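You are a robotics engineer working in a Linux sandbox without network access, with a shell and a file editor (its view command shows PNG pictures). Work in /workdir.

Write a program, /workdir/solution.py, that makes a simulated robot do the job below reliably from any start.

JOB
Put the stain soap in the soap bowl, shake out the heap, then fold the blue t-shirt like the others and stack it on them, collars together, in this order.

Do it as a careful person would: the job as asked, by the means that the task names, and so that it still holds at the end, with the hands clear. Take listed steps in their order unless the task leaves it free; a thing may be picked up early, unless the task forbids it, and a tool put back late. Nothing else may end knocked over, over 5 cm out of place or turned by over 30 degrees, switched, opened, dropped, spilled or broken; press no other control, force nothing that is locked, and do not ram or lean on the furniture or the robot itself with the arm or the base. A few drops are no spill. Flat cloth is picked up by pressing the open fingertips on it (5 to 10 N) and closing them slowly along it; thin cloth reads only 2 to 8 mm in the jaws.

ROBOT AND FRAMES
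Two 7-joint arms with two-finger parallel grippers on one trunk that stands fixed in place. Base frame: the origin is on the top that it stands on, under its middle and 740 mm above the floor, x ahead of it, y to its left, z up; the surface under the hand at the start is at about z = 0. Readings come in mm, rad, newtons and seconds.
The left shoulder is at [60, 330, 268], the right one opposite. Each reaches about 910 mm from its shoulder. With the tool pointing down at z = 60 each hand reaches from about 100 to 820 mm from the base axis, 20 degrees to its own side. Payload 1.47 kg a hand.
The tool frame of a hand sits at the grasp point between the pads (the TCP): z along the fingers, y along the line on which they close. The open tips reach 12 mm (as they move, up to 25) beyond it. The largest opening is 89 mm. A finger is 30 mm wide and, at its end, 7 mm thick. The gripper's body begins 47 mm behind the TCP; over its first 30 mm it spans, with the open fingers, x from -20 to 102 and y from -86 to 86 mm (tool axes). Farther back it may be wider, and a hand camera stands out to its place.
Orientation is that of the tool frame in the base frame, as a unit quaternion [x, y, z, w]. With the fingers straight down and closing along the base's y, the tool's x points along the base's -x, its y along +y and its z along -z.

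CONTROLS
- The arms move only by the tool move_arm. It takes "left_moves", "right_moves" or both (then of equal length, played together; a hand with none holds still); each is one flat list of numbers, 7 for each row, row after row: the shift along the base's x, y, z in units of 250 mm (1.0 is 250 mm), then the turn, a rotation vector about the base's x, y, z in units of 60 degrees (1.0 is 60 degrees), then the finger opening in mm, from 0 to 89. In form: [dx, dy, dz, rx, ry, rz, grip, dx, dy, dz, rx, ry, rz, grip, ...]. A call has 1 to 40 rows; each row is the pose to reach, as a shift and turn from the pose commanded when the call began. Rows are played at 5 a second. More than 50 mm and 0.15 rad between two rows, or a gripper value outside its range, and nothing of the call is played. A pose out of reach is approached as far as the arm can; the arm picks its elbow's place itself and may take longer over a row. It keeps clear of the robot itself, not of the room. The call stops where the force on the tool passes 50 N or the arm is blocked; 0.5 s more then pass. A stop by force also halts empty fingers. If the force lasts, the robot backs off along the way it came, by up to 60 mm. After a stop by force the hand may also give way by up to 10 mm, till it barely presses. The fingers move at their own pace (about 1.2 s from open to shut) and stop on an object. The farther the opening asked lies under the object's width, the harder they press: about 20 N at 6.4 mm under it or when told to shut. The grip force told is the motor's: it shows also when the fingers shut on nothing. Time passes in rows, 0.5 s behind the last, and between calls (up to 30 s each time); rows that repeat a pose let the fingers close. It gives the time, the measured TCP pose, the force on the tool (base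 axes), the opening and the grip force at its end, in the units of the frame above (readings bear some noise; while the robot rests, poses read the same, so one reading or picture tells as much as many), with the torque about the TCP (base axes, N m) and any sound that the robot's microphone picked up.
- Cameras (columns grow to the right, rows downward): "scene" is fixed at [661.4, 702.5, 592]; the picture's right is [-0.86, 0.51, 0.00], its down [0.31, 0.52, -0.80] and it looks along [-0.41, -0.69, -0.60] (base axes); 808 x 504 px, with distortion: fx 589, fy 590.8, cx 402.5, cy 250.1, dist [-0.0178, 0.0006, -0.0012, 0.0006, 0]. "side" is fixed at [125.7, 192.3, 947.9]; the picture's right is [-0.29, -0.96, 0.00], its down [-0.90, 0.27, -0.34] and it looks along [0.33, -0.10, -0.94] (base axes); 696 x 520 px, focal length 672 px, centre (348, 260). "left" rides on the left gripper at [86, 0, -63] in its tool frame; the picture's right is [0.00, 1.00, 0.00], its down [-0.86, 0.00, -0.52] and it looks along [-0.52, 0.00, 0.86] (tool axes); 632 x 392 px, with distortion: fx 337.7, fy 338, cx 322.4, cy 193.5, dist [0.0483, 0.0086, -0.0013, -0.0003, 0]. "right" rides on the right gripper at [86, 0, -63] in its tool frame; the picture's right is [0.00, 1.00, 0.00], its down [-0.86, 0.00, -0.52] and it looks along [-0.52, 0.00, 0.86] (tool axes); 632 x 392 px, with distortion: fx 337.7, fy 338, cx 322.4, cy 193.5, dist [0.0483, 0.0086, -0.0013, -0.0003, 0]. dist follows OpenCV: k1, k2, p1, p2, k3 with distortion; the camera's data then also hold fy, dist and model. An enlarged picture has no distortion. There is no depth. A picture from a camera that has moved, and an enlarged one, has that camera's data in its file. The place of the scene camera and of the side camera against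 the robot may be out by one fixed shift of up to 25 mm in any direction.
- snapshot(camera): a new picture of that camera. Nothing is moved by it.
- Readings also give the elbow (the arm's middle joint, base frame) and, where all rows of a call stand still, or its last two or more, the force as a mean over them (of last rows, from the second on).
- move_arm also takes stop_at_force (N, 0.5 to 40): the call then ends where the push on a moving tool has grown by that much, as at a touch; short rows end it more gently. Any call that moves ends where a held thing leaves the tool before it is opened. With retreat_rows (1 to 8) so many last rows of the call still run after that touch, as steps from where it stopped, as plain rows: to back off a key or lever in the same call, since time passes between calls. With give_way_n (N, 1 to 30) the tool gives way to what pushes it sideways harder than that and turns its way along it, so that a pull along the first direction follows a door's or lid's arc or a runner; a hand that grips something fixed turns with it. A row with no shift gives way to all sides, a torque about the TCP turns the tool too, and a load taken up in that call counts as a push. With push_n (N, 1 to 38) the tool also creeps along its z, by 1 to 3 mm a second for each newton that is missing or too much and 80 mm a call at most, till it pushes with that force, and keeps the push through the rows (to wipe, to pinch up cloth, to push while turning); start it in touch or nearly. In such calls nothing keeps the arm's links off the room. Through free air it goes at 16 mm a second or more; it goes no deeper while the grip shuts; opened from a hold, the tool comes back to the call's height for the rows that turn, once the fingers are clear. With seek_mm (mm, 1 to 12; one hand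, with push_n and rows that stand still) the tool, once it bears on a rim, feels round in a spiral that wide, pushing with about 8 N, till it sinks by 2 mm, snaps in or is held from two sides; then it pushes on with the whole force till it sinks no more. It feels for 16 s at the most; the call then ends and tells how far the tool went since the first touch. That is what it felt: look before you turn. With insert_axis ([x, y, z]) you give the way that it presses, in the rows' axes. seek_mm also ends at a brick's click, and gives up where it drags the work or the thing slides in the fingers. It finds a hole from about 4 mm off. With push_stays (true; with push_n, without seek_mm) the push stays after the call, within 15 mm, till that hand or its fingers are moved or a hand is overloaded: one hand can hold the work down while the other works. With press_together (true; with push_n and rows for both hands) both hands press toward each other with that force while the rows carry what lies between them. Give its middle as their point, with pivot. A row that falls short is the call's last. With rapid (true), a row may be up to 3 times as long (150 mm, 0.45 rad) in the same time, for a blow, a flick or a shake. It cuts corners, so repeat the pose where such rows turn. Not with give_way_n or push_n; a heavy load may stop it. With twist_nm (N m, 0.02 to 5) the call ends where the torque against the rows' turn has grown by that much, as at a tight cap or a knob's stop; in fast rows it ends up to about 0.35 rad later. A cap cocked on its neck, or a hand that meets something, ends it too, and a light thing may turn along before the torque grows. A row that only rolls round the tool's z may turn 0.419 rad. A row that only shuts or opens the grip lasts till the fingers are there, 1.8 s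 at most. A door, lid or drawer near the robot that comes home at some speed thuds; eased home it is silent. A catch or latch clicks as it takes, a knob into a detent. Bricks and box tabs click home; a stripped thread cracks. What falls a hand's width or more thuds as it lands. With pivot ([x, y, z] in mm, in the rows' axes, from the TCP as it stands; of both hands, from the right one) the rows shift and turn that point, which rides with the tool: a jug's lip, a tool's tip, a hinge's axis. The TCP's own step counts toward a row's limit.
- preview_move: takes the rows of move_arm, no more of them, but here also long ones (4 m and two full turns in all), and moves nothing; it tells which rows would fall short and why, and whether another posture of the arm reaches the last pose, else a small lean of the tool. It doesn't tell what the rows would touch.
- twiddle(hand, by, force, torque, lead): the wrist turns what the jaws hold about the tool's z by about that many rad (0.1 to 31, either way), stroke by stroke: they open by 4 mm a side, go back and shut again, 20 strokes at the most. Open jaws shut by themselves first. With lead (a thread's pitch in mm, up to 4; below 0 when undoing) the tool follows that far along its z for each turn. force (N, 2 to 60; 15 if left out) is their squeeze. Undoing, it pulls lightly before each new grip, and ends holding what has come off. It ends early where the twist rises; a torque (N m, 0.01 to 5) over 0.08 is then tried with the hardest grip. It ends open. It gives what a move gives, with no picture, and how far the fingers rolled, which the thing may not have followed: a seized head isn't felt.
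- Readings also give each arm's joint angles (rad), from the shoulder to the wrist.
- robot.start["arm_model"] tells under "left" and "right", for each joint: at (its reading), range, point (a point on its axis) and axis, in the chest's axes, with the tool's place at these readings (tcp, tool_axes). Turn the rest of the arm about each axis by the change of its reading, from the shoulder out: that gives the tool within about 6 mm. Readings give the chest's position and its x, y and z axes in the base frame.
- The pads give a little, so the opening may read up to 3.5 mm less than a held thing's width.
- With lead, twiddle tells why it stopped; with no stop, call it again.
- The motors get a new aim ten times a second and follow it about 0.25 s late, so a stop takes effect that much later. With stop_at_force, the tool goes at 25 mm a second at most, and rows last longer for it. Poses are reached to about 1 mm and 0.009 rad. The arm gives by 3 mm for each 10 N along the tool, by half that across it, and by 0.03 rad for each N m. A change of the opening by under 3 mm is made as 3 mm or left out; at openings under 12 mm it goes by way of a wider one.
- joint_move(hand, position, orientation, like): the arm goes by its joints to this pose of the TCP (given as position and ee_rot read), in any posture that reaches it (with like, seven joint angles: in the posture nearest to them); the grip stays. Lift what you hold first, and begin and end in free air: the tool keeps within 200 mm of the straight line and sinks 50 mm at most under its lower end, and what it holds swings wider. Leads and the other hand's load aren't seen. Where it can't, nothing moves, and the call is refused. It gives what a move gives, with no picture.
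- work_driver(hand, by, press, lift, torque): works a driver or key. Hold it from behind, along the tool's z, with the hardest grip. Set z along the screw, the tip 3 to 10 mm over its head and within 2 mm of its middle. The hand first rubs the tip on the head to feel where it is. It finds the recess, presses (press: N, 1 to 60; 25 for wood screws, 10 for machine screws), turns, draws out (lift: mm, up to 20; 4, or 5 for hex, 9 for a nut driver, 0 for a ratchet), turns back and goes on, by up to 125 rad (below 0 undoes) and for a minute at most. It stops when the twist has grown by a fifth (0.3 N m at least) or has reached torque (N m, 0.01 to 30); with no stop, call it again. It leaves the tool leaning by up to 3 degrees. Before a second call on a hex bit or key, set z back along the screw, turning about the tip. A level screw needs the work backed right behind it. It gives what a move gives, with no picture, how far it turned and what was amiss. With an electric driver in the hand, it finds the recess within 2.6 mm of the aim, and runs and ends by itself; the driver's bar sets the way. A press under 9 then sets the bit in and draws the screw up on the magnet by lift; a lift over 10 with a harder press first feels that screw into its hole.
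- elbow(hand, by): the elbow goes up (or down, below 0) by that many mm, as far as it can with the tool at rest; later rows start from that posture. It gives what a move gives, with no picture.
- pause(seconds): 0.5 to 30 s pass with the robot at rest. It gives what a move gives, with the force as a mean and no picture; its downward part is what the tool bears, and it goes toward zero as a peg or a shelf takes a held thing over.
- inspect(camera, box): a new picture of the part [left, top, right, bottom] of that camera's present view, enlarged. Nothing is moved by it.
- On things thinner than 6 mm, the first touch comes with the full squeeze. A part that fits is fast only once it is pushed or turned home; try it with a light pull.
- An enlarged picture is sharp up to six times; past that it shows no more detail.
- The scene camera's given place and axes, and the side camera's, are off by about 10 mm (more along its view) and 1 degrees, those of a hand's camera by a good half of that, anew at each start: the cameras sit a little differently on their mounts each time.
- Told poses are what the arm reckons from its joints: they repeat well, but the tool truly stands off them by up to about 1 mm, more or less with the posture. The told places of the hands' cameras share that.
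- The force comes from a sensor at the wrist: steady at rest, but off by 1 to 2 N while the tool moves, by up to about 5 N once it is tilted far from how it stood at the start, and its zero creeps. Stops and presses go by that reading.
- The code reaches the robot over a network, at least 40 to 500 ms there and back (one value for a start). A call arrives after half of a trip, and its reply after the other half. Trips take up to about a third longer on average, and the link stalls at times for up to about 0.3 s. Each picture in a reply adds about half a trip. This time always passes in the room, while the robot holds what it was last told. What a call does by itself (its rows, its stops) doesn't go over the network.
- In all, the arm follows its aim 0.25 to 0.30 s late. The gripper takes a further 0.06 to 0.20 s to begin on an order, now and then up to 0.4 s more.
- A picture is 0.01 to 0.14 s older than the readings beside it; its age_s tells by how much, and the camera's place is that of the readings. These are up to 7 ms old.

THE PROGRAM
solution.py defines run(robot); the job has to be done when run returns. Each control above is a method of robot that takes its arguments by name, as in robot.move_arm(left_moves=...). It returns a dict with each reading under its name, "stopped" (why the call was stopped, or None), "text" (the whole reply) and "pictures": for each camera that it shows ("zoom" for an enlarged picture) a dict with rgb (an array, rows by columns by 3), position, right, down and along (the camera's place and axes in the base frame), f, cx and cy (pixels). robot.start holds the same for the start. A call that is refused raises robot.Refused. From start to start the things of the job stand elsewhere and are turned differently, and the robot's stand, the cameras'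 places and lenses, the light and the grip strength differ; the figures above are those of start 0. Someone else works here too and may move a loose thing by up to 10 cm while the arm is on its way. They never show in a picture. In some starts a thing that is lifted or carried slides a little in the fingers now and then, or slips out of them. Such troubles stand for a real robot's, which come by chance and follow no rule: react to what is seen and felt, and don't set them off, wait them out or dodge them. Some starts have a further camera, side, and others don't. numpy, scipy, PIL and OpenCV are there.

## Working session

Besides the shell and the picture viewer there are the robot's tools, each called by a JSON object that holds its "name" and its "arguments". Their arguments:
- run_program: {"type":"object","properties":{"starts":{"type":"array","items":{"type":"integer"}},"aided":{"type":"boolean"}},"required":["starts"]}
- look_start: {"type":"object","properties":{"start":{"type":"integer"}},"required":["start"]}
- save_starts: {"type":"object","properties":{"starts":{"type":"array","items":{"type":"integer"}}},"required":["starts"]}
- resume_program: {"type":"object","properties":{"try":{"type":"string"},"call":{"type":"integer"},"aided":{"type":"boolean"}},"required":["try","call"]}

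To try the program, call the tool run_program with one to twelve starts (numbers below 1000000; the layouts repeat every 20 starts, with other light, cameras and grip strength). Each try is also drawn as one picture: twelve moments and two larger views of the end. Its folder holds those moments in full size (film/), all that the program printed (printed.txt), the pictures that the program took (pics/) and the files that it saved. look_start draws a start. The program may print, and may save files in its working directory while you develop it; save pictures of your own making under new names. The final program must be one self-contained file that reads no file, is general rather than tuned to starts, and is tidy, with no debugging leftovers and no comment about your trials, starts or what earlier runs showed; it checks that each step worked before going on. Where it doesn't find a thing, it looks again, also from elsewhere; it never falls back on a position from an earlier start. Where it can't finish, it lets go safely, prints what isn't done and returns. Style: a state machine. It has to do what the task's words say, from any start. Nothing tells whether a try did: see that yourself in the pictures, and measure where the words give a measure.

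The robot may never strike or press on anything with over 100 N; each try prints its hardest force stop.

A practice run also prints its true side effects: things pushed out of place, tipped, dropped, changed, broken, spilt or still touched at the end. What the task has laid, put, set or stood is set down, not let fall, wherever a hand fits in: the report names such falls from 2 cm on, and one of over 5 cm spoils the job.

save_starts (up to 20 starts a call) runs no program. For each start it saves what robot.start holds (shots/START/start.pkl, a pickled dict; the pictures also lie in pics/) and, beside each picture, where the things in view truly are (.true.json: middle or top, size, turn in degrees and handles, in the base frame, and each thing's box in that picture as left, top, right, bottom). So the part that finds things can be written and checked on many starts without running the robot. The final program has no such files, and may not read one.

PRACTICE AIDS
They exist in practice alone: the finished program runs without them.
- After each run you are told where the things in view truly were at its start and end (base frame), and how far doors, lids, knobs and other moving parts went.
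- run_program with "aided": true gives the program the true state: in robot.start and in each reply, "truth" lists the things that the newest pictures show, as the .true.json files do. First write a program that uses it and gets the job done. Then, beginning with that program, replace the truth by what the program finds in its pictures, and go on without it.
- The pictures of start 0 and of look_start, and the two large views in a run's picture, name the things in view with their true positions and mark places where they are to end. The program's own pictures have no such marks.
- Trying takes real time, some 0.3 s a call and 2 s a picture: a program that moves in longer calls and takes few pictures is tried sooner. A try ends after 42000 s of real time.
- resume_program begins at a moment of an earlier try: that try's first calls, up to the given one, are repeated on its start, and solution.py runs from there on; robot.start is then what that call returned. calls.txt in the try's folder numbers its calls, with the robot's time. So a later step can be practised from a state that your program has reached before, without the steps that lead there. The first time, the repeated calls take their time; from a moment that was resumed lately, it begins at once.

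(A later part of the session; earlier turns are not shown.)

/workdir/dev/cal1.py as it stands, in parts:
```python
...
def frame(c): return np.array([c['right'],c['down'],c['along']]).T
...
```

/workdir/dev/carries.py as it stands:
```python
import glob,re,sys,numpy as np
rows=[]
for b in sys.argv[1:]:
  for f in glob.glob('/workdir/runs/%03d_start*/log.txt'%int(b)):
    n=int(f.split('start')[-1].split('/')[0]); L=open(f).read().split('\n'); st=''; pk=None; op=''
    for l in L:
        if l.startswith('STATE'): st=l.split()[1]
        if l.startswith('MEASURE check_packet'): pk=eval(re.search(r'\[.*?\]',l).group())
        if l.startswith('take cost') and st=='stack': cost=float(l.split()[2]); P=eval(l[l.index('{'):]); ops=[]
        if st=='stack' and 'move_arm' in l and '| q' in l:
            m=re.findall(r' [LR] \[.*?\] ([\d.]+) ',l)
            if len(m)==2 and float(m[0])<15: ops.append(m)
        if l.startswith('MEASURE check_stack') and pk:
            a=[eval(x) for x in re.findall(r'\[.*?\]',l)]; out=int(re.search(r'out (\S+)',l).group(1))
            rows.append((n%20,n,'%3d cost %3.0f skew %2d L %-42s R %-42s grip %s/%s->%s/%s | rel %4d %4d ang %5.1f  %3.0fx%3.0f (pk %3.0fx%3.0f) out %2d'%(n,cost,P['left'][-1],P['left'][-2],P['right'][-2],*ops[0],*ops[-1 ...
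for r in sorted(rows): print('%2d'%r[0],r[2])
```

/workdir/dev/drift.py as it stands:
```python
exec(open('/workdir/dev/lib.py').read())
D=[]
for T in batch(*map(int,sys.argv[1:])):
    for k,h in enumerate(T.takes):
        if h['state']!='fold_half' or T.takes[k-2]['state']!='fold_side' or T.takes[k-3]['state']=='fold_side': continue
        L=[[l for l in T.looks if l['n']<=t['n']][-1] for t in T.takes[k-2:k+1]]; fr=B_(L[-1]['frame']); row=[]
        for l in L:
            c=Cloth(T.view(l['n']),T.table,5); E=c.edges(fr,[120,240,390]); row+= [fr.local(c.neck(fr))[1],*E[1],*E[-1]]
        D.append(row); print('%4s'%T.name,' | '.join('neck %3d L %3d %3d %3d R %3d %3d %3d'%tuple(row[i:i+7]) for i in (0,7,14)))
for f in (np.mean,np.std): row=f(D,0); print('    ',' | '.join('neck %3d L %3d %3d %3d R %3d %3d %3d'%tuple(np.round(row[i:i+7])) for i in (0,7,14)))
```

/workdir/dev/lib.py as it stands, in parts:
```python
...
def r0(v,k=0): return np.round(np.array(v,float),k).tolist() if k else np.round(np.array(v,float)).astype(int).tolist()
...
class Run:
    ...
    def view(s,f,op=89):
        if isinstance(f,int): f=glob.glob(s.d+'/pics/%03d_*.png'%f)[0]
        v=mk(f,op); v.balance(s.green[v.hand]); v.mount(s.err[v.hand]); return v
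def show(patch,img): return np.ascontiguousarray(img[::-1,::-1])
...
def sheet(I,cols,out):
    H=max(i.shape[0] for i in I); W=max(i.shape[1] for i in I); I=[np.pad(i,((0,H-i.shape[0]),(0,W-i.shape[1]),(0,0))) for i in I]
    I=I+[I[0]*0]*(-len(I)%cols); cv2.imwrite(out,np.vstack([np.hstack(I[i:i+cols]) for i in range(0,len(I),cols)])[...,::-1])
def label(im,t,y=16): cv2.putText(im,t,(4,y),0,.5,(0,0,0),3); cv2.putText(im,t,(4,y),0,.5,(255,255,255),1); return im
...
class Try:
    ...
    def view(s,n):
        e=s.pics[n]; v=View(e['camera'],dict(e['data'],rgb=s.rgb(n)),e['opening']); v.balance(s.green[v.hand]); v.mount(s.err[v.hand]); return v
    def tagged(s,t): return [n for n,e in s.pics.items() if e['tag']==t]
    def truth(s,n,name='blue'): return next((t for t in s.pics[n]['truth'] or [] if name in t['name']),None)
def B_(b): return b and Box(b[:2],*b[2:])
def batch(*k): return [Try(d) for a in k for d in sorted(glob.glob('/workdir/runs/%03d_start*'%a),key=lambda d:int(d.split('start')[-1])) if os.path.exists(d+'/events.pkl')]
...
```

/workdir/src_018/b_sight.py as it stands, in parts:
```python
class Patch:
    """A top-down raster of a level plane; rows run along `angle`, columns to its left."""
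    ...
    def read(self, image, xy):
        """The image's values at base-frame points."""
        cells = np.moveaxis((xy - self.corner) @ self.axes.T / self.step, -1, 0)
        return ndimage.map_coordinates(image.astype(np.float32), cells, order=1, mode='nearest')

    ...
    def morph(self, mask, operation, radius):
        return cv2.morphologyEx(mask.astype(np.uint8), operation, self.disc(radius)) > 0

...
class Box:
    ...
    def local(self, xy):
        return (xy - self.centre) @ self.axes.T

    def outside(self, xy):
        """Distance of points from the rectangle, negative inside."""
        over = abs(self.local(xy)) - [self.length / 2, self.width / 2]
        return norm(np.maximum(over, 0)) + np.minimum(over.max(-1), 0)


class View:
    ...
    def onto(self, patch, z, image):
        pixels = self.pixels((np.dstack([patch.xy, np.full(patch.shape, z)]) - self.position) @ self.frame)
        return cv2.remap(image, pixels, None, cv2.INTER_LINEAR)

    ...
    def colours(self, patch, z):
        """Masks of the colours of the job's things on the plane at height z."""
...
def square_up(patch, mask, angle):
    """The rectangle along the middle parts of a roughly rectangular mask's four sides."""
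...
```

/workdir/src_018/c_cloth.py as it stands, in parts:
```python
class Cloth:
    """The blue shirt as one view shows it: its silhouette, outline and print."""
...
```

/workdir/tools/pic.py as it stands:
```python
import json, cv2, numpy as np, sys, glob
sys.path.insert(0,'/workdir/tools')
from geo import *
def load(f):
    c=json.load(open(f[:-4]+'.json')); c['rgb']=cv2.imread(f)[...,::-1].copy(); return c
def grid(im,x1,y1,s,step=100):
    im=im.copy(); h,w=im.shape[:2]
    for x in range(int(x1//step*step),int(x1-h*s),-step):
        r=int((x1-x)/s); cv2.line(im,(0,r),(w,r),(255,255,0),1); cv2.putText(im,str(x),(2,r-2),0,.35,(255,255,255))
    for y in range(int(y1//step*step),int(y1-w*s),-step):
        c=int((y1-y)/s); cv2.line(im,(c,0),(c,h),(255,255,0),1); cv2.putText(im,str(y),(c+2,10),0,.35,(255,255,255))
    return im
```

{"name": "run_program", "arguments": {"starts": [321,322,323,324,326,329,331,332,333,334,337,339], "aided": true}}

```text
start 321: the program ran to its end; ended at 406 s after 173 calls; force stops 0; side effects: none; picture: runs/019_start321/film.png
truly, at the start (base frame, mm): stain soap middle [472.0, 70.0, 13.0], turned -159.0 degrees; bowl top [180.0, 511.0, 5.0], turned 169.0 degrees; blue painting t-shirt middle [523.0, 277.0, 35.0], its own corners (two of the hem, then the upper outer ends) [[601.0, 297.0, 2.0], [534.0, 257.0, 1.0], [478.0, 367.0, 1.0], [602.0, 226.0, 3.0]], the middle of its top edge [419.0, 300.0, 2.0], 17% lying open; folded red t-shirt middle [523.0, -167.0, 31.0], turned 88.0 degrees; folded yellow t-shirt middle [517.0, -161.0, 10.0], turned 87.0 degrees; soap bowl middle [180.0, 511.0, 18.0], turned 169.0 degrees; small canvas middle [380.0, 870.0, 129.0], turned -3.0 degrees
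truly, at the end (base frame, mm): stain soap middle [181.0, 510.0, 18.0], turned 67.0 degrees; bowl top [180.0, 511.0, 5.0], turned 169.0 degrees; blue painting t-shirt middle [531.0, -160.0, 54.0], its own corners (two of the hem, then the upper outer ends) [[415.0, -171.0, 54.0], [419.0, -119.0, 47.0], [548.0, -181.0, 49.0], [585.0, -197.0, 51.0]], the middle of its top edge [414.0, -153.0, 50.0], 27% lying open; soap bowl middle [180.0, 511.0, 18.0], turned 169.0 degrees

start 322: the program ran to its end; ended at 467 s after 192 calls; force stops 0; side effects: none; picture: runs/019_start322/film.png
truly, at the start (base frame, mm): stain soap middle [559.0, 149.0, 13.0], turned -105.0 degrees; bowl top [119.0, -149.0, 5.0], turned -53.0 degrees; blue painting t-shirt middle [422.0, 212.0, 35.0], its own corners (two of the hem, then the upper outer ends) [[412.0, 292.0, 2.0], [443.0, 221.0, 1.0], [327.0, 179.0, 1.0], [483.0, 285.0, 3.0]], the middle of its top edge [386.0, 112.0, 2.0], 17% lying open; folded red t-shirt middle [803.0, 226.0, 31.0], turned 178.0 degrees
truly, at the end (base frame, mm): stain soap middle [125.0, -146.0, 18.0], turned 30.0 degrees; bowl top [119.0, -149.0, 5.0], turned -53.0 degrees; blue painting t-shirt middle [799.0, 234.0, 55.0], its own corners (two of the hem, then the upper outer ends) [[814.0, 106.0, 58.0], [765.0, 102.0, 60.0], [734.0, 247.0, 50.0], [894.0, 295.0, 58.0]], the middle of its top edge [787.0, 126.0, 57.0], 26% lying open

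start 323: the program ran to its end; ended at 432 s after 193 calls; force stops 0; side effects: none; picture: runs/019_start323/film.png
truly, at the start (base frame, mm): stain soap middle [445.0, -253.0, 13.0], turned -134.0 degrees; bowl top [241.0, 172.0, 5.0], turned 150.0 degrees; blue painting t-shirt middle [516.0, -133.0, 35.0], its own corners (two of the hem, then the upper outer ends) [[597.0, -136.0, 2.0], [521.0, -155.0, 1.0], [499.0, -34.0, 1.0], [578.0, -205.0, 3.0]], the middle of its top edge [423.0, -81.0, 2.0], 17% lying open; soap bowl middle [241.0, 172.0, 18.0], turned 150.0 degrees
truly, at the end (base frame, mm): stain soap middle [246.0, 171.0, 18.0], turned 180.0 degrees; bowl top [241.0, 172.0, 5.0], turned 150.0 degrees; blue painting t-shirt middle [526.0, -506.0, 55.0], its own corners (two of the hem, then the upper outer ends) [[414.0, -564.0, 45.0], [425.0, -496.0, 46.0], [518.0, -513.0, 50.0], [575.0, -528.0, 50.0]], the middle of its top edge [410.0, -507.0, 45.0], 27% lying open; small canvas middle [380.0, 570.0, 129.0], turned -3.0 degrees; folded red t-shirt middle [520.0, -513.0, 31.0], turned 97.0 degrees
Trouble in stack: too little cloth in the jaws

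start 324: the program ran to its end; ended at 462 s after 198 calls; force stops 0; side effects: none; picture: runs/019_start324/film.png
truly, at the start (base frame, mm): stain soap middle [448.0, -125.0, 13.0], turned -19.0 degrees; bowl top [211.0, 319.0, 5.0], turned 155.0 degrees; blue painting t-shirt middle [582.0, 86.0, 35.0], its own corners (two of the hem, then the upper outer ends) [[662.0, 79.0, 2.0], [586.0, 63.0, 1.0], [569.0, 185.0, 1.0], [640.0, 11.0, 3.0]], the middle of its top edge [491.0, 141.0, 2.0], 17% lying open; folded red t-shirt middle [478.0, -323.0, 31.0], turned 72.0 degrees; folded yellow t-shirt middle [474.0, -315.0, 10.0], turned 71.0 degrees; soap bowl middle [211.0, 319.0, 18.0], turned 155.0 degrees
truly, at the end (base frame, mm): stain soap middle [212.0, 319.0, 18.0], turned -155.0 degrees; bowl top [211.0, 319.0, 5.0], turned 155.0 degrees; blue painting t-shirt middle [484.0, -322.0, 54.0], its own corners (two of the hem, then the upper outer ends) [[365.0, -322.0, 49.0], [378.0, -266.0, 55.0], [526.0, -320.0, 54.0], [492.0, -424.0, 54.0]], the middle of its top edge [373.0, -277.0, 55.0], 28% lying open; small canvas middle [380.0, 670.0, 129.0], turned -3.0 degrees; folded red t-shirt middle [478.0, -323.0, 31.0], turned 72.0 degrees; soap bowl middle [211.0, 319.0, 18.0], turned 155.0 degrees; folded yellow t-shirt middle [474.0, -315.0, 10.0], turned 71.0 degrees
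Trouble in stack: too little cloth in the jaws

start 326: the program ran to its end; ended at 398 s after 171 calls; force stops 0; side effects: none; picture: runs/019_start326/film.png
truly, at the start (base frame, mm): stain soap middle [440.0, -188.0, 13.0], turned 51.0 degrees; bowl top [228.0, 275.0, 5.0], turned 160.0 degrees; blue painting t-shirt middle [574.0, 91.0, 35.0], its own corners (two of the hem, then the upper outer ends) [[655.0, 96.0, 2.0], [582.0, 69.0, 1.0], [546.0, 187.0, 1.0], [643.0, 25.0, 3.0]], the middle of its top edge [476.0, 131.0, 2.0], 17% lying open; soap bowl middle [228.0, 275.0, 18.0], turned 160.0 degrees; folded red t-shirt middle [479.0, -396.0, 31.0], turned 79.0 degrees; folded yellow t-shirt middle [474.0, -383.0, 10.0], turned 78.0 degrees
truly, at the end (base frame, mm): stain soap middle [234.0, 276.0, 18.0], turned 5.0 degrees; bowl top [228.0, 275.0, 5.0], turned 160.0 degrees; blue painting t-shirt middle [488.0, -397.0, 54.0], its own corners (two of the hem, then the upper outer ends) [[371.0, -398.0, 53.0], [375.0, -343.0, 52.0], [506.0, -408.0, 55.0], [522.0, -404.0, 47.0]], the middle of its top edge [372.0, -375.0, 48.0], 28% lying open; small canvas middle [380.0, 670.0, 129.0], turned -3.0 degrees; folded red t-shirt middle [479.0, -396.0, 31.0], turned 79.0 degrees; soap bowl middle [228.0, 275.0, 18.0], turned 160.0 degrees; folded yellow t-shirt middle [474.0, -383.0, 10.0], turned 78.0 degrees

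start 329: the program ran to its end; ended at 466 s after 193 calls; force stops 0; side effects: none; picture: runs/019_start329/film.png
truly, at the start (base frame, mm): stain soap middle [472.0, -263.0, 13.0], turned 5.0 degrees; bowl top [210.0, 205.0, 5.0], turned -166.0 degrees; blue painting t-shirt middle [544.0, -21.0, 35.0], its own corners (two of the hem, then the upper outer ends) [[623.0, -37.0, 2.0], [545.0, -44.0, 1.0], [542.0, 79.0, 1.0], [593.0, -102.0, 3.0]], the middle of its top edge [460.0, 45.0, 2.0], 17% lying open; soap bowl middle [210.0, 205.0, 18.0], turned -166.0 degrees; folded red t-shirt middle [479.0, -444.0, 31.0], turned 72.0 degrees; folded yellow t-shirt middle [474.0, -437.0, 10.0], turned 71.0 degrees
truly, at the end (base frame, mm): stain soap middle [213.0, 203.0, 18.0], turned -40.0 degrees; bowl top [210.0, 205.0, 5.0], turned -166.0 degrees; blue painting t-shirt middle [471.0, -440.0, 55.0], its own corners (two of the hem, then the upper outer ends) [[363.0, -430.0, 43.0], [366.0, -380.0, 55.0], [505.0, -447.0, 49.0], [492.0, -456.0, 49.0]], the middle of its top edge [370.0, -385.0, 56.0], 26% lying open; small canvas middle [380.0, 570.0, 129.0], turned -3.0 degrees; folded red t-shirt middle [479.0, -444.0, 31.0], turned 72.0 degrees; folded yellow t-shirt middle [474.0, -437.0, 10.0], turned 71.0 degrees; soap bowl middle [210.0, 205.0, 18.0], turned -166.0 degrees
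Trouble in stack: too little cloth in the jaws

start 331: the program ran to its end; ended at 439 s after 189 calls; force stops 0; side effects: none; picture: runs/019_start331/film.png
truly, at the start (base frame, mm): stain soap middle [499.0, -306.0, 13.0], turned -162.0 degrees; bowl top [263.0, 270.0, 5.0], turned -171.0 degrees; blue painting t-shirt middle [486.0, -85.0, 35.0], its own corners (two of the hem, then the upper outer ends) [[561.0, -114.0, 2.0], [483.0, -108.0, 1.0], [500.0, 14.0, 1.0], [521.0, -173.0, 3.0]], the middle of its top edge [414.0, -7.0, 2.0], 18% lying open; soap bowl middle [263.0, 270.0, 18.0], turned -171.0 degrees; folded red t-shirt middle [513.0, -505.0, 31.0], turned 102.0 degrees
truly, at the end (base frame, mm): stain soap middle [266.0, 269.0, 18.0], turned 154.0 degrees; bowl top [263.0, 270.0, 5.0], turned -171.0 degrees; blue painting t-shirt middle [507.0, -500.0, 56.0], its own corners (two of the hem, then the upper outer ends) [[403.0, -539.0, 43.0], [390.0, -465.0, 43.0], [533.0, -471.0, 50.0], [556.0, -561.0, 50.0]], the middle of its top edge [392.0, -532.0, 56.0], 26% lying open; small canvas middle [380.0, 570.0, 129.0], turned -3.0 degrees; soap bowl middle [263.0, 270.0, 18.0], turned -171.0 degrees; folded red t-shirt middle [513.0, -505.0, 31.0], turned 102.0 degrees; folded yellow t-shirt middle [503.0, -508.0, 10.0], turned 101.0 degrees
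Trouble in shake_out: the cloth has slipped out of the jaws

start 332: the program ran to its end; ended at 464 s after 188 calls; force stops 0; side effects: none; picture: runs/019_start332/film.png
truly, at the start (base frame, mm): stain soap middle [586.0, 172.0, 13.0], turned -96.0 degrees; bowl top [125.0, -153.0, 5.0], turned -119.0 degrees; blue painting t-shirt middle [410.0, 200.0, 35.0], its own corners (two of the hem, then the upper outer ends) [[419.0, 280.0, 2.0], [433.0, 202.0, 1.0], [310.0, 190.0, 1.0], [486.0, 255.0, 3.0]], the middle of its top edge [351.0, 111.0, 2.0], 17% lying open
truly, at the end (base frame, mm): stain soap middle [131.0, -148.0, 18.0], turned 40.0 degrees; bowl top [125.0, -153.0, 5.0], turned -119.0 degrees; blue painting t-shirt middle [843.0, 189.0, 55.0], its own corners (two of the hem, then the upper outer ends) [[893.0, 59.0, 46.0], [826.0, 55.0, 48.0], [844.0, 177.0, 51.0], [903.0, 247.0, 55.0]], the middle of its top edge [834.0, 85.0, 58.0], 27% lying open

start 333: the program ran to its end; ended at 424 s after 187 calls; force stops 0; side effects: none; picture: runs/019_start333/film.png
truly, at the start (base frame, mm): stain soap middle [479.0, -313.0, 13.0], turned 31.0 degrees; bowl top [200.0, 226.0, 5.0], turned 170.0 degrees; blue painting t-shirt middle [492.0, -61.0, 35.0], its own corners (two of the hem, then the upper outer ends) [[571.0, -44.0, 2.0], [503.0, -82.0, 1.0], [450.0, 29.0, 1.0], [570.0, -115.0, 3.0]], the middle of its top edge [389.0, -36.0, 2.0], 17% lying open; soap bowl middle [200.0, 226.0, 18.0], turned 170.0 degrees; folded red t-shirt middle [476.0, -527.0, 31.0], turned 85.0 degrees
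truly, at the end (base frame, mm): stain soap middle [204.0, 226.0, 18.0], turned -14.0 degrees; bowl top [200.0, 226.0, 5.0], turned 170.0 degrees; blue painting t-shirt middle [484.0, -518.0, 54.0], its own corners (two of the hem, then the upper outer ends) [[347.0, -551.0, 49.0], [370.0, -493.0, 49.0], [505.0, -525.0, 46.0], [523.0, -533.0, 55.0]], the middle of its top edge [374.0, -520.0, 58.0], 27% lying open; small canvas middle [380.0, 570.0, 129.0], turned -3.0 degrees; folded red t-shirt middle [476.0, -527.0, 31.0], turned 85.0 degrees; folded yellow t-shirt middle [470.0, -518.0, 10.0], turned 83.0 degrees; soap bowl middle [200.0, 226.0, 18.0], turned 170.0 degrees
Trouble in carrying the soap: stopped in row 5 (right hand): the held thing left the tool; the commanded pose is now the measured one

start 334: the program ran to its end; ended at 472 s after 192 calls; force stops 0; side effects: none; picture: runs/019_start334/film.png
truly, at the start (base frame, mm): stain soap middle [407.0, -235.0, 13.0], turned -127.0 degrees; bowl top [195.0, 224.0, 5.0], turned -163.0 degrees; blue painting t-shirt middle [443.0, 1.0, 35.0], its own corners (two of the hem, then the upper outer ends) [[521.0, -20.0, 2.0], [443.0, -22.0, 1.0], [448.0, 101.0, 1.0], [487.0, -83.0, 3.0]], the middle of its top edge [364.0, 71.0, 2.0], 17% lying open; soap bowl middle [195.0, 224.0, 18.0], turned -163.0 degrees
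truly, at the end (base frame, mm): stain soap middle [199.0, 218.0, 18.0], turned 143.0 degrees; bowl top [195.0, 224.0, 5.0], turned -163.0 degrees; blue painting t-shirt middle [444.0, -473.0, 54.0], its own corners (two of the hem, then the upper outer ends) [[326.0, -458.0, 52.0], [341.0, -414.0, 46.0], [450.0, -458.0, 47.0], [473.0, -524.0, 51.0]], the middle of its top edge [326.0, -450.0, 50.0], 27% lying open; small canvas middle [330.0, 620.0, 129.0], turned -3.0 degrees; folded red t-shirt middle [439.0, -478.0, 31.0], turned 80.0 degrees; folded yellow t-shirt middle [433.0, -466.0, 10.0], turned 78.0 degrees; soap bowl middle [195.0, 224.0, 18.0], turned -163.0 degrees
Trouble in stack: too little cloth in the jaws

start 337: the program ran to its end; ended at 405 s after 175 calls; force stops 0; side effects: none; picture: runs/019_start337/film.png
truly, at the start (base frame, mm): stain soap middle [486.0, -161.0, 13.0], turned -64.0 degrees; bowl top [224.0, 367.0, 5.0], turned 163.0 degrees; blue painting t-shirt middle [485.0, 17.0, 35.0], its own corners (two of the hem, then the upper outer ends) [[561.0, -9.0, 2.0], [483.0, -6.0, 1.0], [497.0, 117.0, 1.0], [522.0, -70.0, 3.0]], the middle of its top edge [411.0, 94.0, 2.0], 17% lying open; soap bowl middle [224.0, 367.0, 18.0], turned 163.0 degrees; folded red t-shirt middle [511.0, -370.0, 31.0], turned 75.0 degrees; folded yellow t-shirt middle [505.0, -359.0, 10.0], turned 74.0 degrees
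truly, at the end (base frame, mm): stain soap middle [229.0, 371.0, 18.0], turned -153.0 degrees; bowl top [224.0, 367.0, 5.0], turned 163.0 degrees; blue painting t-shirt middle [516.0, -376.0, 54.0], its own corners (two of the hem, then the upper outer ends) [[393.0, -359.0, 51.0], [419.0, -307.0, 50.0], [514.0, -397.0, 66.0], [530.0, -375.0, 54.0]], the middle of its top edge [404.0, -349.0, 52.0], 27% lying open; small canvas middle [380.0, 670.0, 129.0], turned -3.0 degrees; soap bowl middle [224.0, 367.0, 18.0], turned 163.0 degrees; folded red t-shirt middle [511.0, -370.0, 31.0], turned 75.0 degrees; folded yellow t-shirt middle [505.0, -359.0, 10.0], turned 74.0 degrees

start 339: the program ran to its end; ended at 482 s after 198 calls; force stops 0; side effects: none; picture: runs/019_start339/film.png
truly, at the start (base frame, mm): stain soap middle [493.0, -156.0, 13.0], turned 89.0 degrees; bowl top [220.0, 365.0, 5.0], turned -169.0 degrees; blue painting t-shirt middle [496.0, 17.0, 35.0], its own corners (two of the hem, then the upper outer ends) [[576.0, 25.0, 2.0], [504.0, -4.0, 1.0], [465.0, 113.0, 1.0], [566.0, -46.0, 3.0]], the middle of its top edge [397.0, 56.0, 2.0], 17% lying open; folded red t-shirt middle [509.0, -409.0, 31.0], turned 77.0 degrees; soap bowl middle [220.0, 365.0, 18.0], turned -169.0 degrees; folded yellow t-shirt middle [503.0, -397.0, 10.0], turned 76.0 degrees
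truly, at the end (base frame, mm): stain soap middle [223.0, 366.0, 18.0], turned 45.0 degrees; bowl top [220.0, 365.0, 5.0], turned -169.0 degrees; blue painting t-shirt middle [523.0, -406.0, 55.0], its own corners (two of the hem, then the upper outer ends) [[395.0, -403.0, 51.0], [415.0, -352.0, 53.0], [555.0, -413.0, 46.0], [551.0, -435.0, 53.0]], the middle of its top edge [404.0, -383.0, 49.0], 27% lying open; soap bowl middle [220.0, 365.0, 18.0], turned -169.0 degrees; folded red t-shirt middle [509.0, -409.0, 31.0], turned 77.0 degrees; folded yellow t-shirt middle [503.0, -397.0, 10.0], turned 76.0 degrees
Trouble in stack: too little cloth in the jaws
```

```bash
cd /workdir && python dev/carries.py 19 && python dev/necks.py 19 && python dev/drift.py 19 && cat > dev/pats.py <<'EOF'
exec(open('/workdir/dev/lib.py').read())
for T in batch(*map(int,sys.argv[1:])):
    row=[]; pile=B_([e for e in T.E if e['kind']=='measure'][-1]['pile'])
    for tag in sorted(('strip','packet','end','pat','stroke'),key=lambda t:(T.tagged(t) or [0])[-1]):
        if not T.tagged(tag): continue
        n=T.tagged(tag)[-2]; t=T.truth(n)
        if not t: continue
        s='%s top %.0f mid %.0f'%(tag,t['top_z'],t['centre'][2])
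        if tag in('end','pat','stroke'):
            c=Cloth(T.view(n),T.table,58); b=square_up(c.patch,c.mask,pile.angle); s+=' %dx%d at %s out %.0f'%(b.length,b.width,r0(pile.local(b.centre)),b.outside(c.outline).max())
        row.append('%-20s'%s)
    print(T.name,' | '.join(row))
EOF
python dev/pats.py 19; grep -h "TOUCH\|touch trouble\|pair trouble\|^END" runs/019_*/log.txt | tr '\n' ';'
```

```text
 1 321 cost  24 skew  0 L [-1, 0, -20, 24, -3, -21, 36, 1, -22]      R [6, 2, 4, 25, 10, 5, 9, 13, 5]             grip 6.1/9.9->5.1/8.5 | rel    3    8 ang  -1.3  226x218 (pk 236x201) out 10
 2 322 cost  78 skew 24 L [-3, -7, 11, 26, -20, 3, -7, -34, 24]      R [4, -12, -12, 48, -41, -23, 52, -15, -19]  grip 6.0/7.9->5.2/7.2 | rel    1    1 ang  -2.4  229x205 (pk 237x191) out 11
 3 323 cost  52 skew 12 L [5, -7, 6, 45, -46, 11, 22, -33, 21]       R [-5, -5, 4, 14, -2, -3, 15, 0, 4]          grip 9.2/4.4->8.3/4.4 | rel    2    4 ang   5.8  220x217 (pk 229x211) out 10
 4 324 cost  22 skew  0 L [4, -2, -18, 30, -23, -20, 29, -1, -14]    R [8, 0, 9, 18, -7, -1, 15, -1, 17]          grip 8.8/10.5->8.0/9.4 | rel    3    4 ang   0.3  226x222 (pk 225x213) out 10
 6 326 cost  23 skew  0 L [5, -5, -18, 47, -25, -19, 26, -15, -20]   R [8, -2, 9, 17, 4, 12, 18, -13, 11]         grip 9.2/8.9->8.2/7.9 | rel    4    3 ang   0.4  227x214 (pk 236x204) out 10
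 9 329 cost  39 skew 24 L [9, -2, 22, 66, -4, 29, 40, -9, 25]        R [-3, 0, 0, 22, -10, -4, 9, 6, 2]           grip 10.3/9.2->9.2/8.5 | rel    0    2 ang   5.6  222x214 (pk 226x215) out  9
11 331 cost  37 skew 12 L [7, -6, -20, 23, -50, -23, 10, -44, -20]   R [6, -1, 4, 22, 9, 6, 17, -4, 9]            grip 9.9/6.4->9.6/5.5 | rel   -1    0 ang   1.8  224x216 (pk 227x214) out 15
12 332 cost  76 skew 12 L [5, -3, -2, 19, -30, -6, -27, -42, 0]      R [9, -10, -14, 34, -54, -7, 26, -26, -13]   grip 8.8/6.8->8.0/6.0 | rel   -7   -9 ang  -5.0  238x211 (pk 239x200) out  6
13 333 cost  42 skew 24 L [6, -5, -12, 43, -49, -7, 31, -41, -19]    R [5, -3, 7, 14, 5, 6, 13, 4, 9]             grip 8.3/7.3->7.5/6.5 | rel    0    4 ang   4.7  230x220 (pk 232x212) out  9
14 334 cost  33 skew 12 L [1, -8, -14, 41, -35, -23, 23, -20, -11]   R [1, -4, 1, 23, -9, 2, 19, 17, 5]           grip 8.8/8.5->8.5/8.5 | rel    5    3 ang   2.6  231x214 (pk 222x210) out  7
17 337 cost  28 skew  0 L [8, 2, -12, 58, -19, -20, 30, -7, -14]     R [5, 5, 18, 29, 3, 20, 15, 1, 18]           grip 9.2/10.6->7.9/9.6 | rel    3   -6 ang   0.3  230x216 (pk 234x198) out 14
19 339 cost  33 skew 12 L [3, 2, -5, 45, -26, -9, 29, 0, -10]        R [8, 2, 9, 18, -10, -1, 15, 3, 17]          grip 9.0/9.4->7.4/8.2 | rel    7    6 ang   2.1  231x210 (pk 229x203) out  8
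 321 strip true    4 seen    5 pinch mid   -4 | after half: in strip   -2 in packet    5 | stack: own   -3 red    8 | corner mids   -4    3   -2 | pile seen   0   1 | stack at   3   9
 322 strip true    0 seen    0 pinch mid    2 | after half: in strip    3 in packet    2 | stack: own    4 red   10 | corner mids    4    0    5 | pile seen   0   1 | stack at   0   2
 326 strip true    1 seen   -1 pinch mid    5 | after half: in strip   -8 in packet   -5 | stack: own   -4 red    0 | corner mids    1    0   -5 | pile seen   0   2 | stack at   3   5
 331 strip true  -18 seen  -17 pinch mid   -7 | after half: in strip  -20 in packet  -13 | stack: own  -10 red  -10 | corner mids   14   -1    3 | pile seen   0   2 | stack at  -1   2
 332 strip true    6 seen    6 pinch mid    8 | after half: in strip   11 in packet    7 | stack: own   17 red   18 | corner mids    3   -4   -1 | pile seen  -2   1 | stack at  -9  -6
 333 strip true   -6 seen   -4 pinch mid   -3 | after half: in strip  -11 in packet   -8 | stack: own    0 red   -2 | corner mids   -6   -3    4 | pile seen   0   1 | stack at   0   5
 337 strip true   -9 seen   -5 pinch mid    7 | after half: in strip  -11 in packet  -13 | stack: own   -4 red   -8 | corner mids    0    0    2 | pile seen   0   2 | stack at   2  -3
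[-3.1 -2.3  1.4 -5.6 -3.6 -0.1  2.3  2.  -1.2  0.8 -0.7  1.9 -0.3  2.2] [ 8.2  7.6  6.   9.9  8.   8.3 10.   6.2  2.5  4.   1.   0.7  4.3  5.2]
 321 neck   0 L 176 176 265 R 177 177 259 | neck  14 L 113 108 102 R 162 164 243 | neck   3 L 103  97  94 R  90  93  91
 322 neck   0 L 174 176 209 R 179 181 188 | neck  16 L 106 110 106 R 166 167 181 | neck  23 L  96 102 109 R  84  78  65
 323 neck   0 L 172 173 246 R 174 178 235 | neck   5 L  98 104 105 R 165 171 230 | neck  -6 L  87  91  92 R 108 110 109
 324 neck   0 L 173 173 257 R 172 179 173 | neck   9 L 100 104 103 R 160 167 164 | neck   1 L  91  95  96 R 100 100  95
 326 neck   0 L 173 172 252 R 176 181 244 | neck   6 L 102 105 101 R 165 169 236 | neck  -5 L  91  93  89 R 106 101  94
 329 neck   0 L 173 174 260 R 174 179 233 | neck   5 L 107 103 103 R 161 168 226 | neck  -5 L  97  90  91 R  97 105 105
 331 neck  -1 L 179 177 225 R 174 179 225 | neck  12 L  96 102 104 R 163 165 203 | neck   0 L  96  94  93 R  88  91  91
 332 neck   0 L 176 177 223 R 177 179 214 | neck  11 L  95  99  99 R 163 167 208 | neck  -7 L  90  88  83 R  94  98  96
 333 neck   0 L 176 175 262 R 177 179 255 | neck   8 L 101 108 107 R 162 166 243 | neck   6 L  99 105 111 R  92  88  86
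 334 neck   0 L 173 172 218 R 172 178 232 | neck  14 L 110 110 106 R 160 164 219 | neck   0 L  94  95  94 R  95  96  95
 337 neck   0 L 174 173 248 R 174 179 238 | neck   7 L 102 107 107 R 164 169 228 | neck  -6 L  98  96  94 R  92  91  86
 339 neck   0 L 174 172 219 R 173 180 263 | neck   8 L 109 110 105 R 159 167 241 | neck   0 L  98 100  97 R  95  97  94
     neck   0 L 175 175 241 R 175 179 230 | neck  10 L 104 106 105 R 163 168 219 | neck   0 L  95  96  96 R  95  96  93
     neck   1 L   2   2  19 R   2   1  26 | neck   3 L   5   3   2 R   2   2  24 | neck   8 L   4   5   7 R   7   8  10
321 strip top 33 mid 8   | packet top 43 mid 14 | end top 80 mid 56 225x218 at [3, 8] out 11 | pat top 72 mid 54 227x218 at [3, 7] out 9 | stroke top 72 mid 54 228x218 at [3, 7] out 8
322 strip top 41 mid 8   | packet top 46 mid 15 | end top 84 mid 57 227x204 at [1, 1] out 12 | stroke top 84 mid 56 230x203 at [-1, 1] out 10 | pat top 79 mid 55 231x205 at [-1, 1] out 11
323 strip top 31 mid 8   | packet top 47 mid 15 | end top 89 mid 57 220x217 at [2, 4] out 8 | pat top 81 mid 55 223x215 at [3, 6] out 9 | stroke top 82 mid 55 225x214 at [1, 6] out 7
324 strip top 38 mid 8   | packet top 43 mid 15 | end top 92 mid 56 225x221 at [3, 5] out 10 | stroke top 90 mid 56 227x219 at [0, 5] out 7 | pat top 77 mid 54 227x218 at [0, 4] out 8
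326 strip top 32 mid 8   | packet top 42 mid 15 | end top 89 mid 56 225x213 at [4, 3] out 11 | stroke top 89 mid 56 229x211 at [2, 2] out 12 | pat top 76 mid 54 230x213 at [2, 1] out 11
329 strip top 32 mid 7   | packet top 39 mid 14 | end top 85 mid 57 221x213 at [-1, 3] out 9 | pat top 78 mid 55 224x213 at [-1, 3] out 11 | stroke top 83 mid 55 222x213 at [-14, -1] out 5
331 strip top 42 mid 9   | packet top 44 mid 15 | end top 85 mid 57 222x213 at [-2, -1] out 16 | pat top 77 mid 55 224x216 at [-1, 0] out 14 | stroke top 82 mid 56 221x212 at [-10, 2] out 11
332 strip top 52 mid 9   | packet top 39 mid 15 | end top 81 mid 56 233x209 at [-7, -6] out 6 | stroke top 80 mid 55 234x206 at [-8, -7] out 6 | pat top 80 mid 55 234x206 at [-8, -7] out 6
333 strip top 32 mid 7   | packet top 42 mid 15 | end top 82 mid 57 227x220 at [0, 5] out 12 | pat top 76 mid 54 229x218 at [0, 6] out 10 | stroke top 76 mid 54 230x218 at [-1, 6] out 11
334 strip top 33 mid 8   | packet top 45 mid 15 | end top 84 mid 56 228x212 at [5, 3] out 8 | stroke top 84 mid 56 226x208 at [-1, 2] out 9 | pat top 75 mid 54 227x210 at [-1, 4] out 12
337 strip top 34 mid 8   | packet top 40 mid 14 | end top 82 mid 56 228x215 at [2, -6] out 15 | pat top 76 mid 54 228x215 at [3, -6] out 12 | stroke top 75 mid 54 229x214 at [2, -6] out 11
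339 strip top 37 mid 8   | packet top 39 mid 15 | end top 81 mid 56 229x210 at [6, 6] out 9 | pat top 74 mid 55 230x211 at [7, 5] out 7 | stroke top 73 mid 55 231x211 at [6, 5] out 8
TOUCH pat 1.2723876352538355e-07;TOUCH stroke 0.0;END 406.0 real 5745;TOUCH stroke 20.17900686945341;TOUCH pat 16.015986110272834;END 466.5 real 5985;TOUCH pat 1.3004978427488822e-07;TOUCH stroke 0.0;END 431.6 real 5895;TOUCH stroke 0.0;TOUCH pat 3.877512426697649e-07;END 462.3 real 6033;TOUCH stroke 0.0;TOUCH pat 2.2677613742416725e-07;END 397.6 real 5002;TOUCH pat 2.041238076344598e-07;TOUCH stroke 0.0;END 465.4 real 5955;TOUCH pat 1.555024482513545e-07;TOUCH stroke 0.0;END 439.0 real 6126;TOUCH stroke 52.239910692401544;TOUCH pat 168.01277634328494;END 463.6 real 5914;TOUCH pat 1.8823220671038143e-07;TOUCH stroke 0.0;END 424.0 real 5414;TOUCH stroke 0.0;TOUCH pat 4.310263648221735e-07;END 471.3 real 5856;TOUCH pat 1.7559727893967647e-07;TOUCH stroke 0.0;END 404.8 real 5435;TOUCH pat 1.5184514268185012e-07;TOUCH stroke 0.0;END 481.7 real 5913;
```

```bash
cd /workdir && cat > dev/heights.py <<'EOF'
exec(open('/workdir/dev/lib.py').read())
def hmap(T,tag,frame,half,z0):
    n=T.tagged(tag)[-2:]; A,B=[T.view(k) for k in n]; q=Patch(frame.centre,half,1.,frame.angle); zs=np.arange(z0-4,z0+60,1.5); S=[]
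    g=[cv2.cvtColor(v.rgb,cv2.COLOR_RGB2GRAY).astype(np.float32) for v in (A,B)]; g=[cv2.GaussianBlur(x,(0,0),.8)-cv2.GaussianBlur(x,(0,0),5) for x in g]
    bl=lambda x: cv2.GaussianBlur(x,(0,0),6)
    for z in zs:
        a,b=A.onto(q,z,g[0]),B.onto(q,z,g[1]); S.append(bl(a*b)/np.sqrt(bl(a*a)*bl(b*b)+1e-3))
    S=np.array(S); S=np.array([cv2.GaussianBlur(s,(0,0),2) for s in S]); H=zs[S.argmax(0)]-z0
    im=show(q,A.onto(q,z0+20,A.rgb)); col=cv2.applyColorMap(np.clip(H*255/50,0,255).astype(np.uint8),cv2.COLORMAP_JET)[...,::-1]
    blue=ndimage.binary_fill_holes(q.morph(A.colours(q,z0+20)['blue']|A.colours(q,z0+20)['white'],cv2.MORPH_CLOSE,4)); col[~blue]=0
    return im,show(q,col),H,blue
if __name__=='__main__':
    I=[]
    for T in batch(int(sys.argv[1]))[int(sys.argv[2]):int(sys.argv[3])]:
        pile=B_([e for e in T.E if e['kind']=='measure'][-1]['pile'])
        for tag in sys.argv[4:]:
            if not T.tagged(tag): continue
            im,col,H,m=hmap(T,tag,pile,(135,125),41); I.append(np.vstack([label(im,T.name+' '+tag),label(col,'top %.0f'%((T.truth(T.tagged(tag)[-2]) or {}).get('top_z',41)-41))]))
    sheet(I,8,'/workdir/view/a.png')
EOF
python dev/heights.py 19 0 12 end pat
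```

```text
(no output)
```

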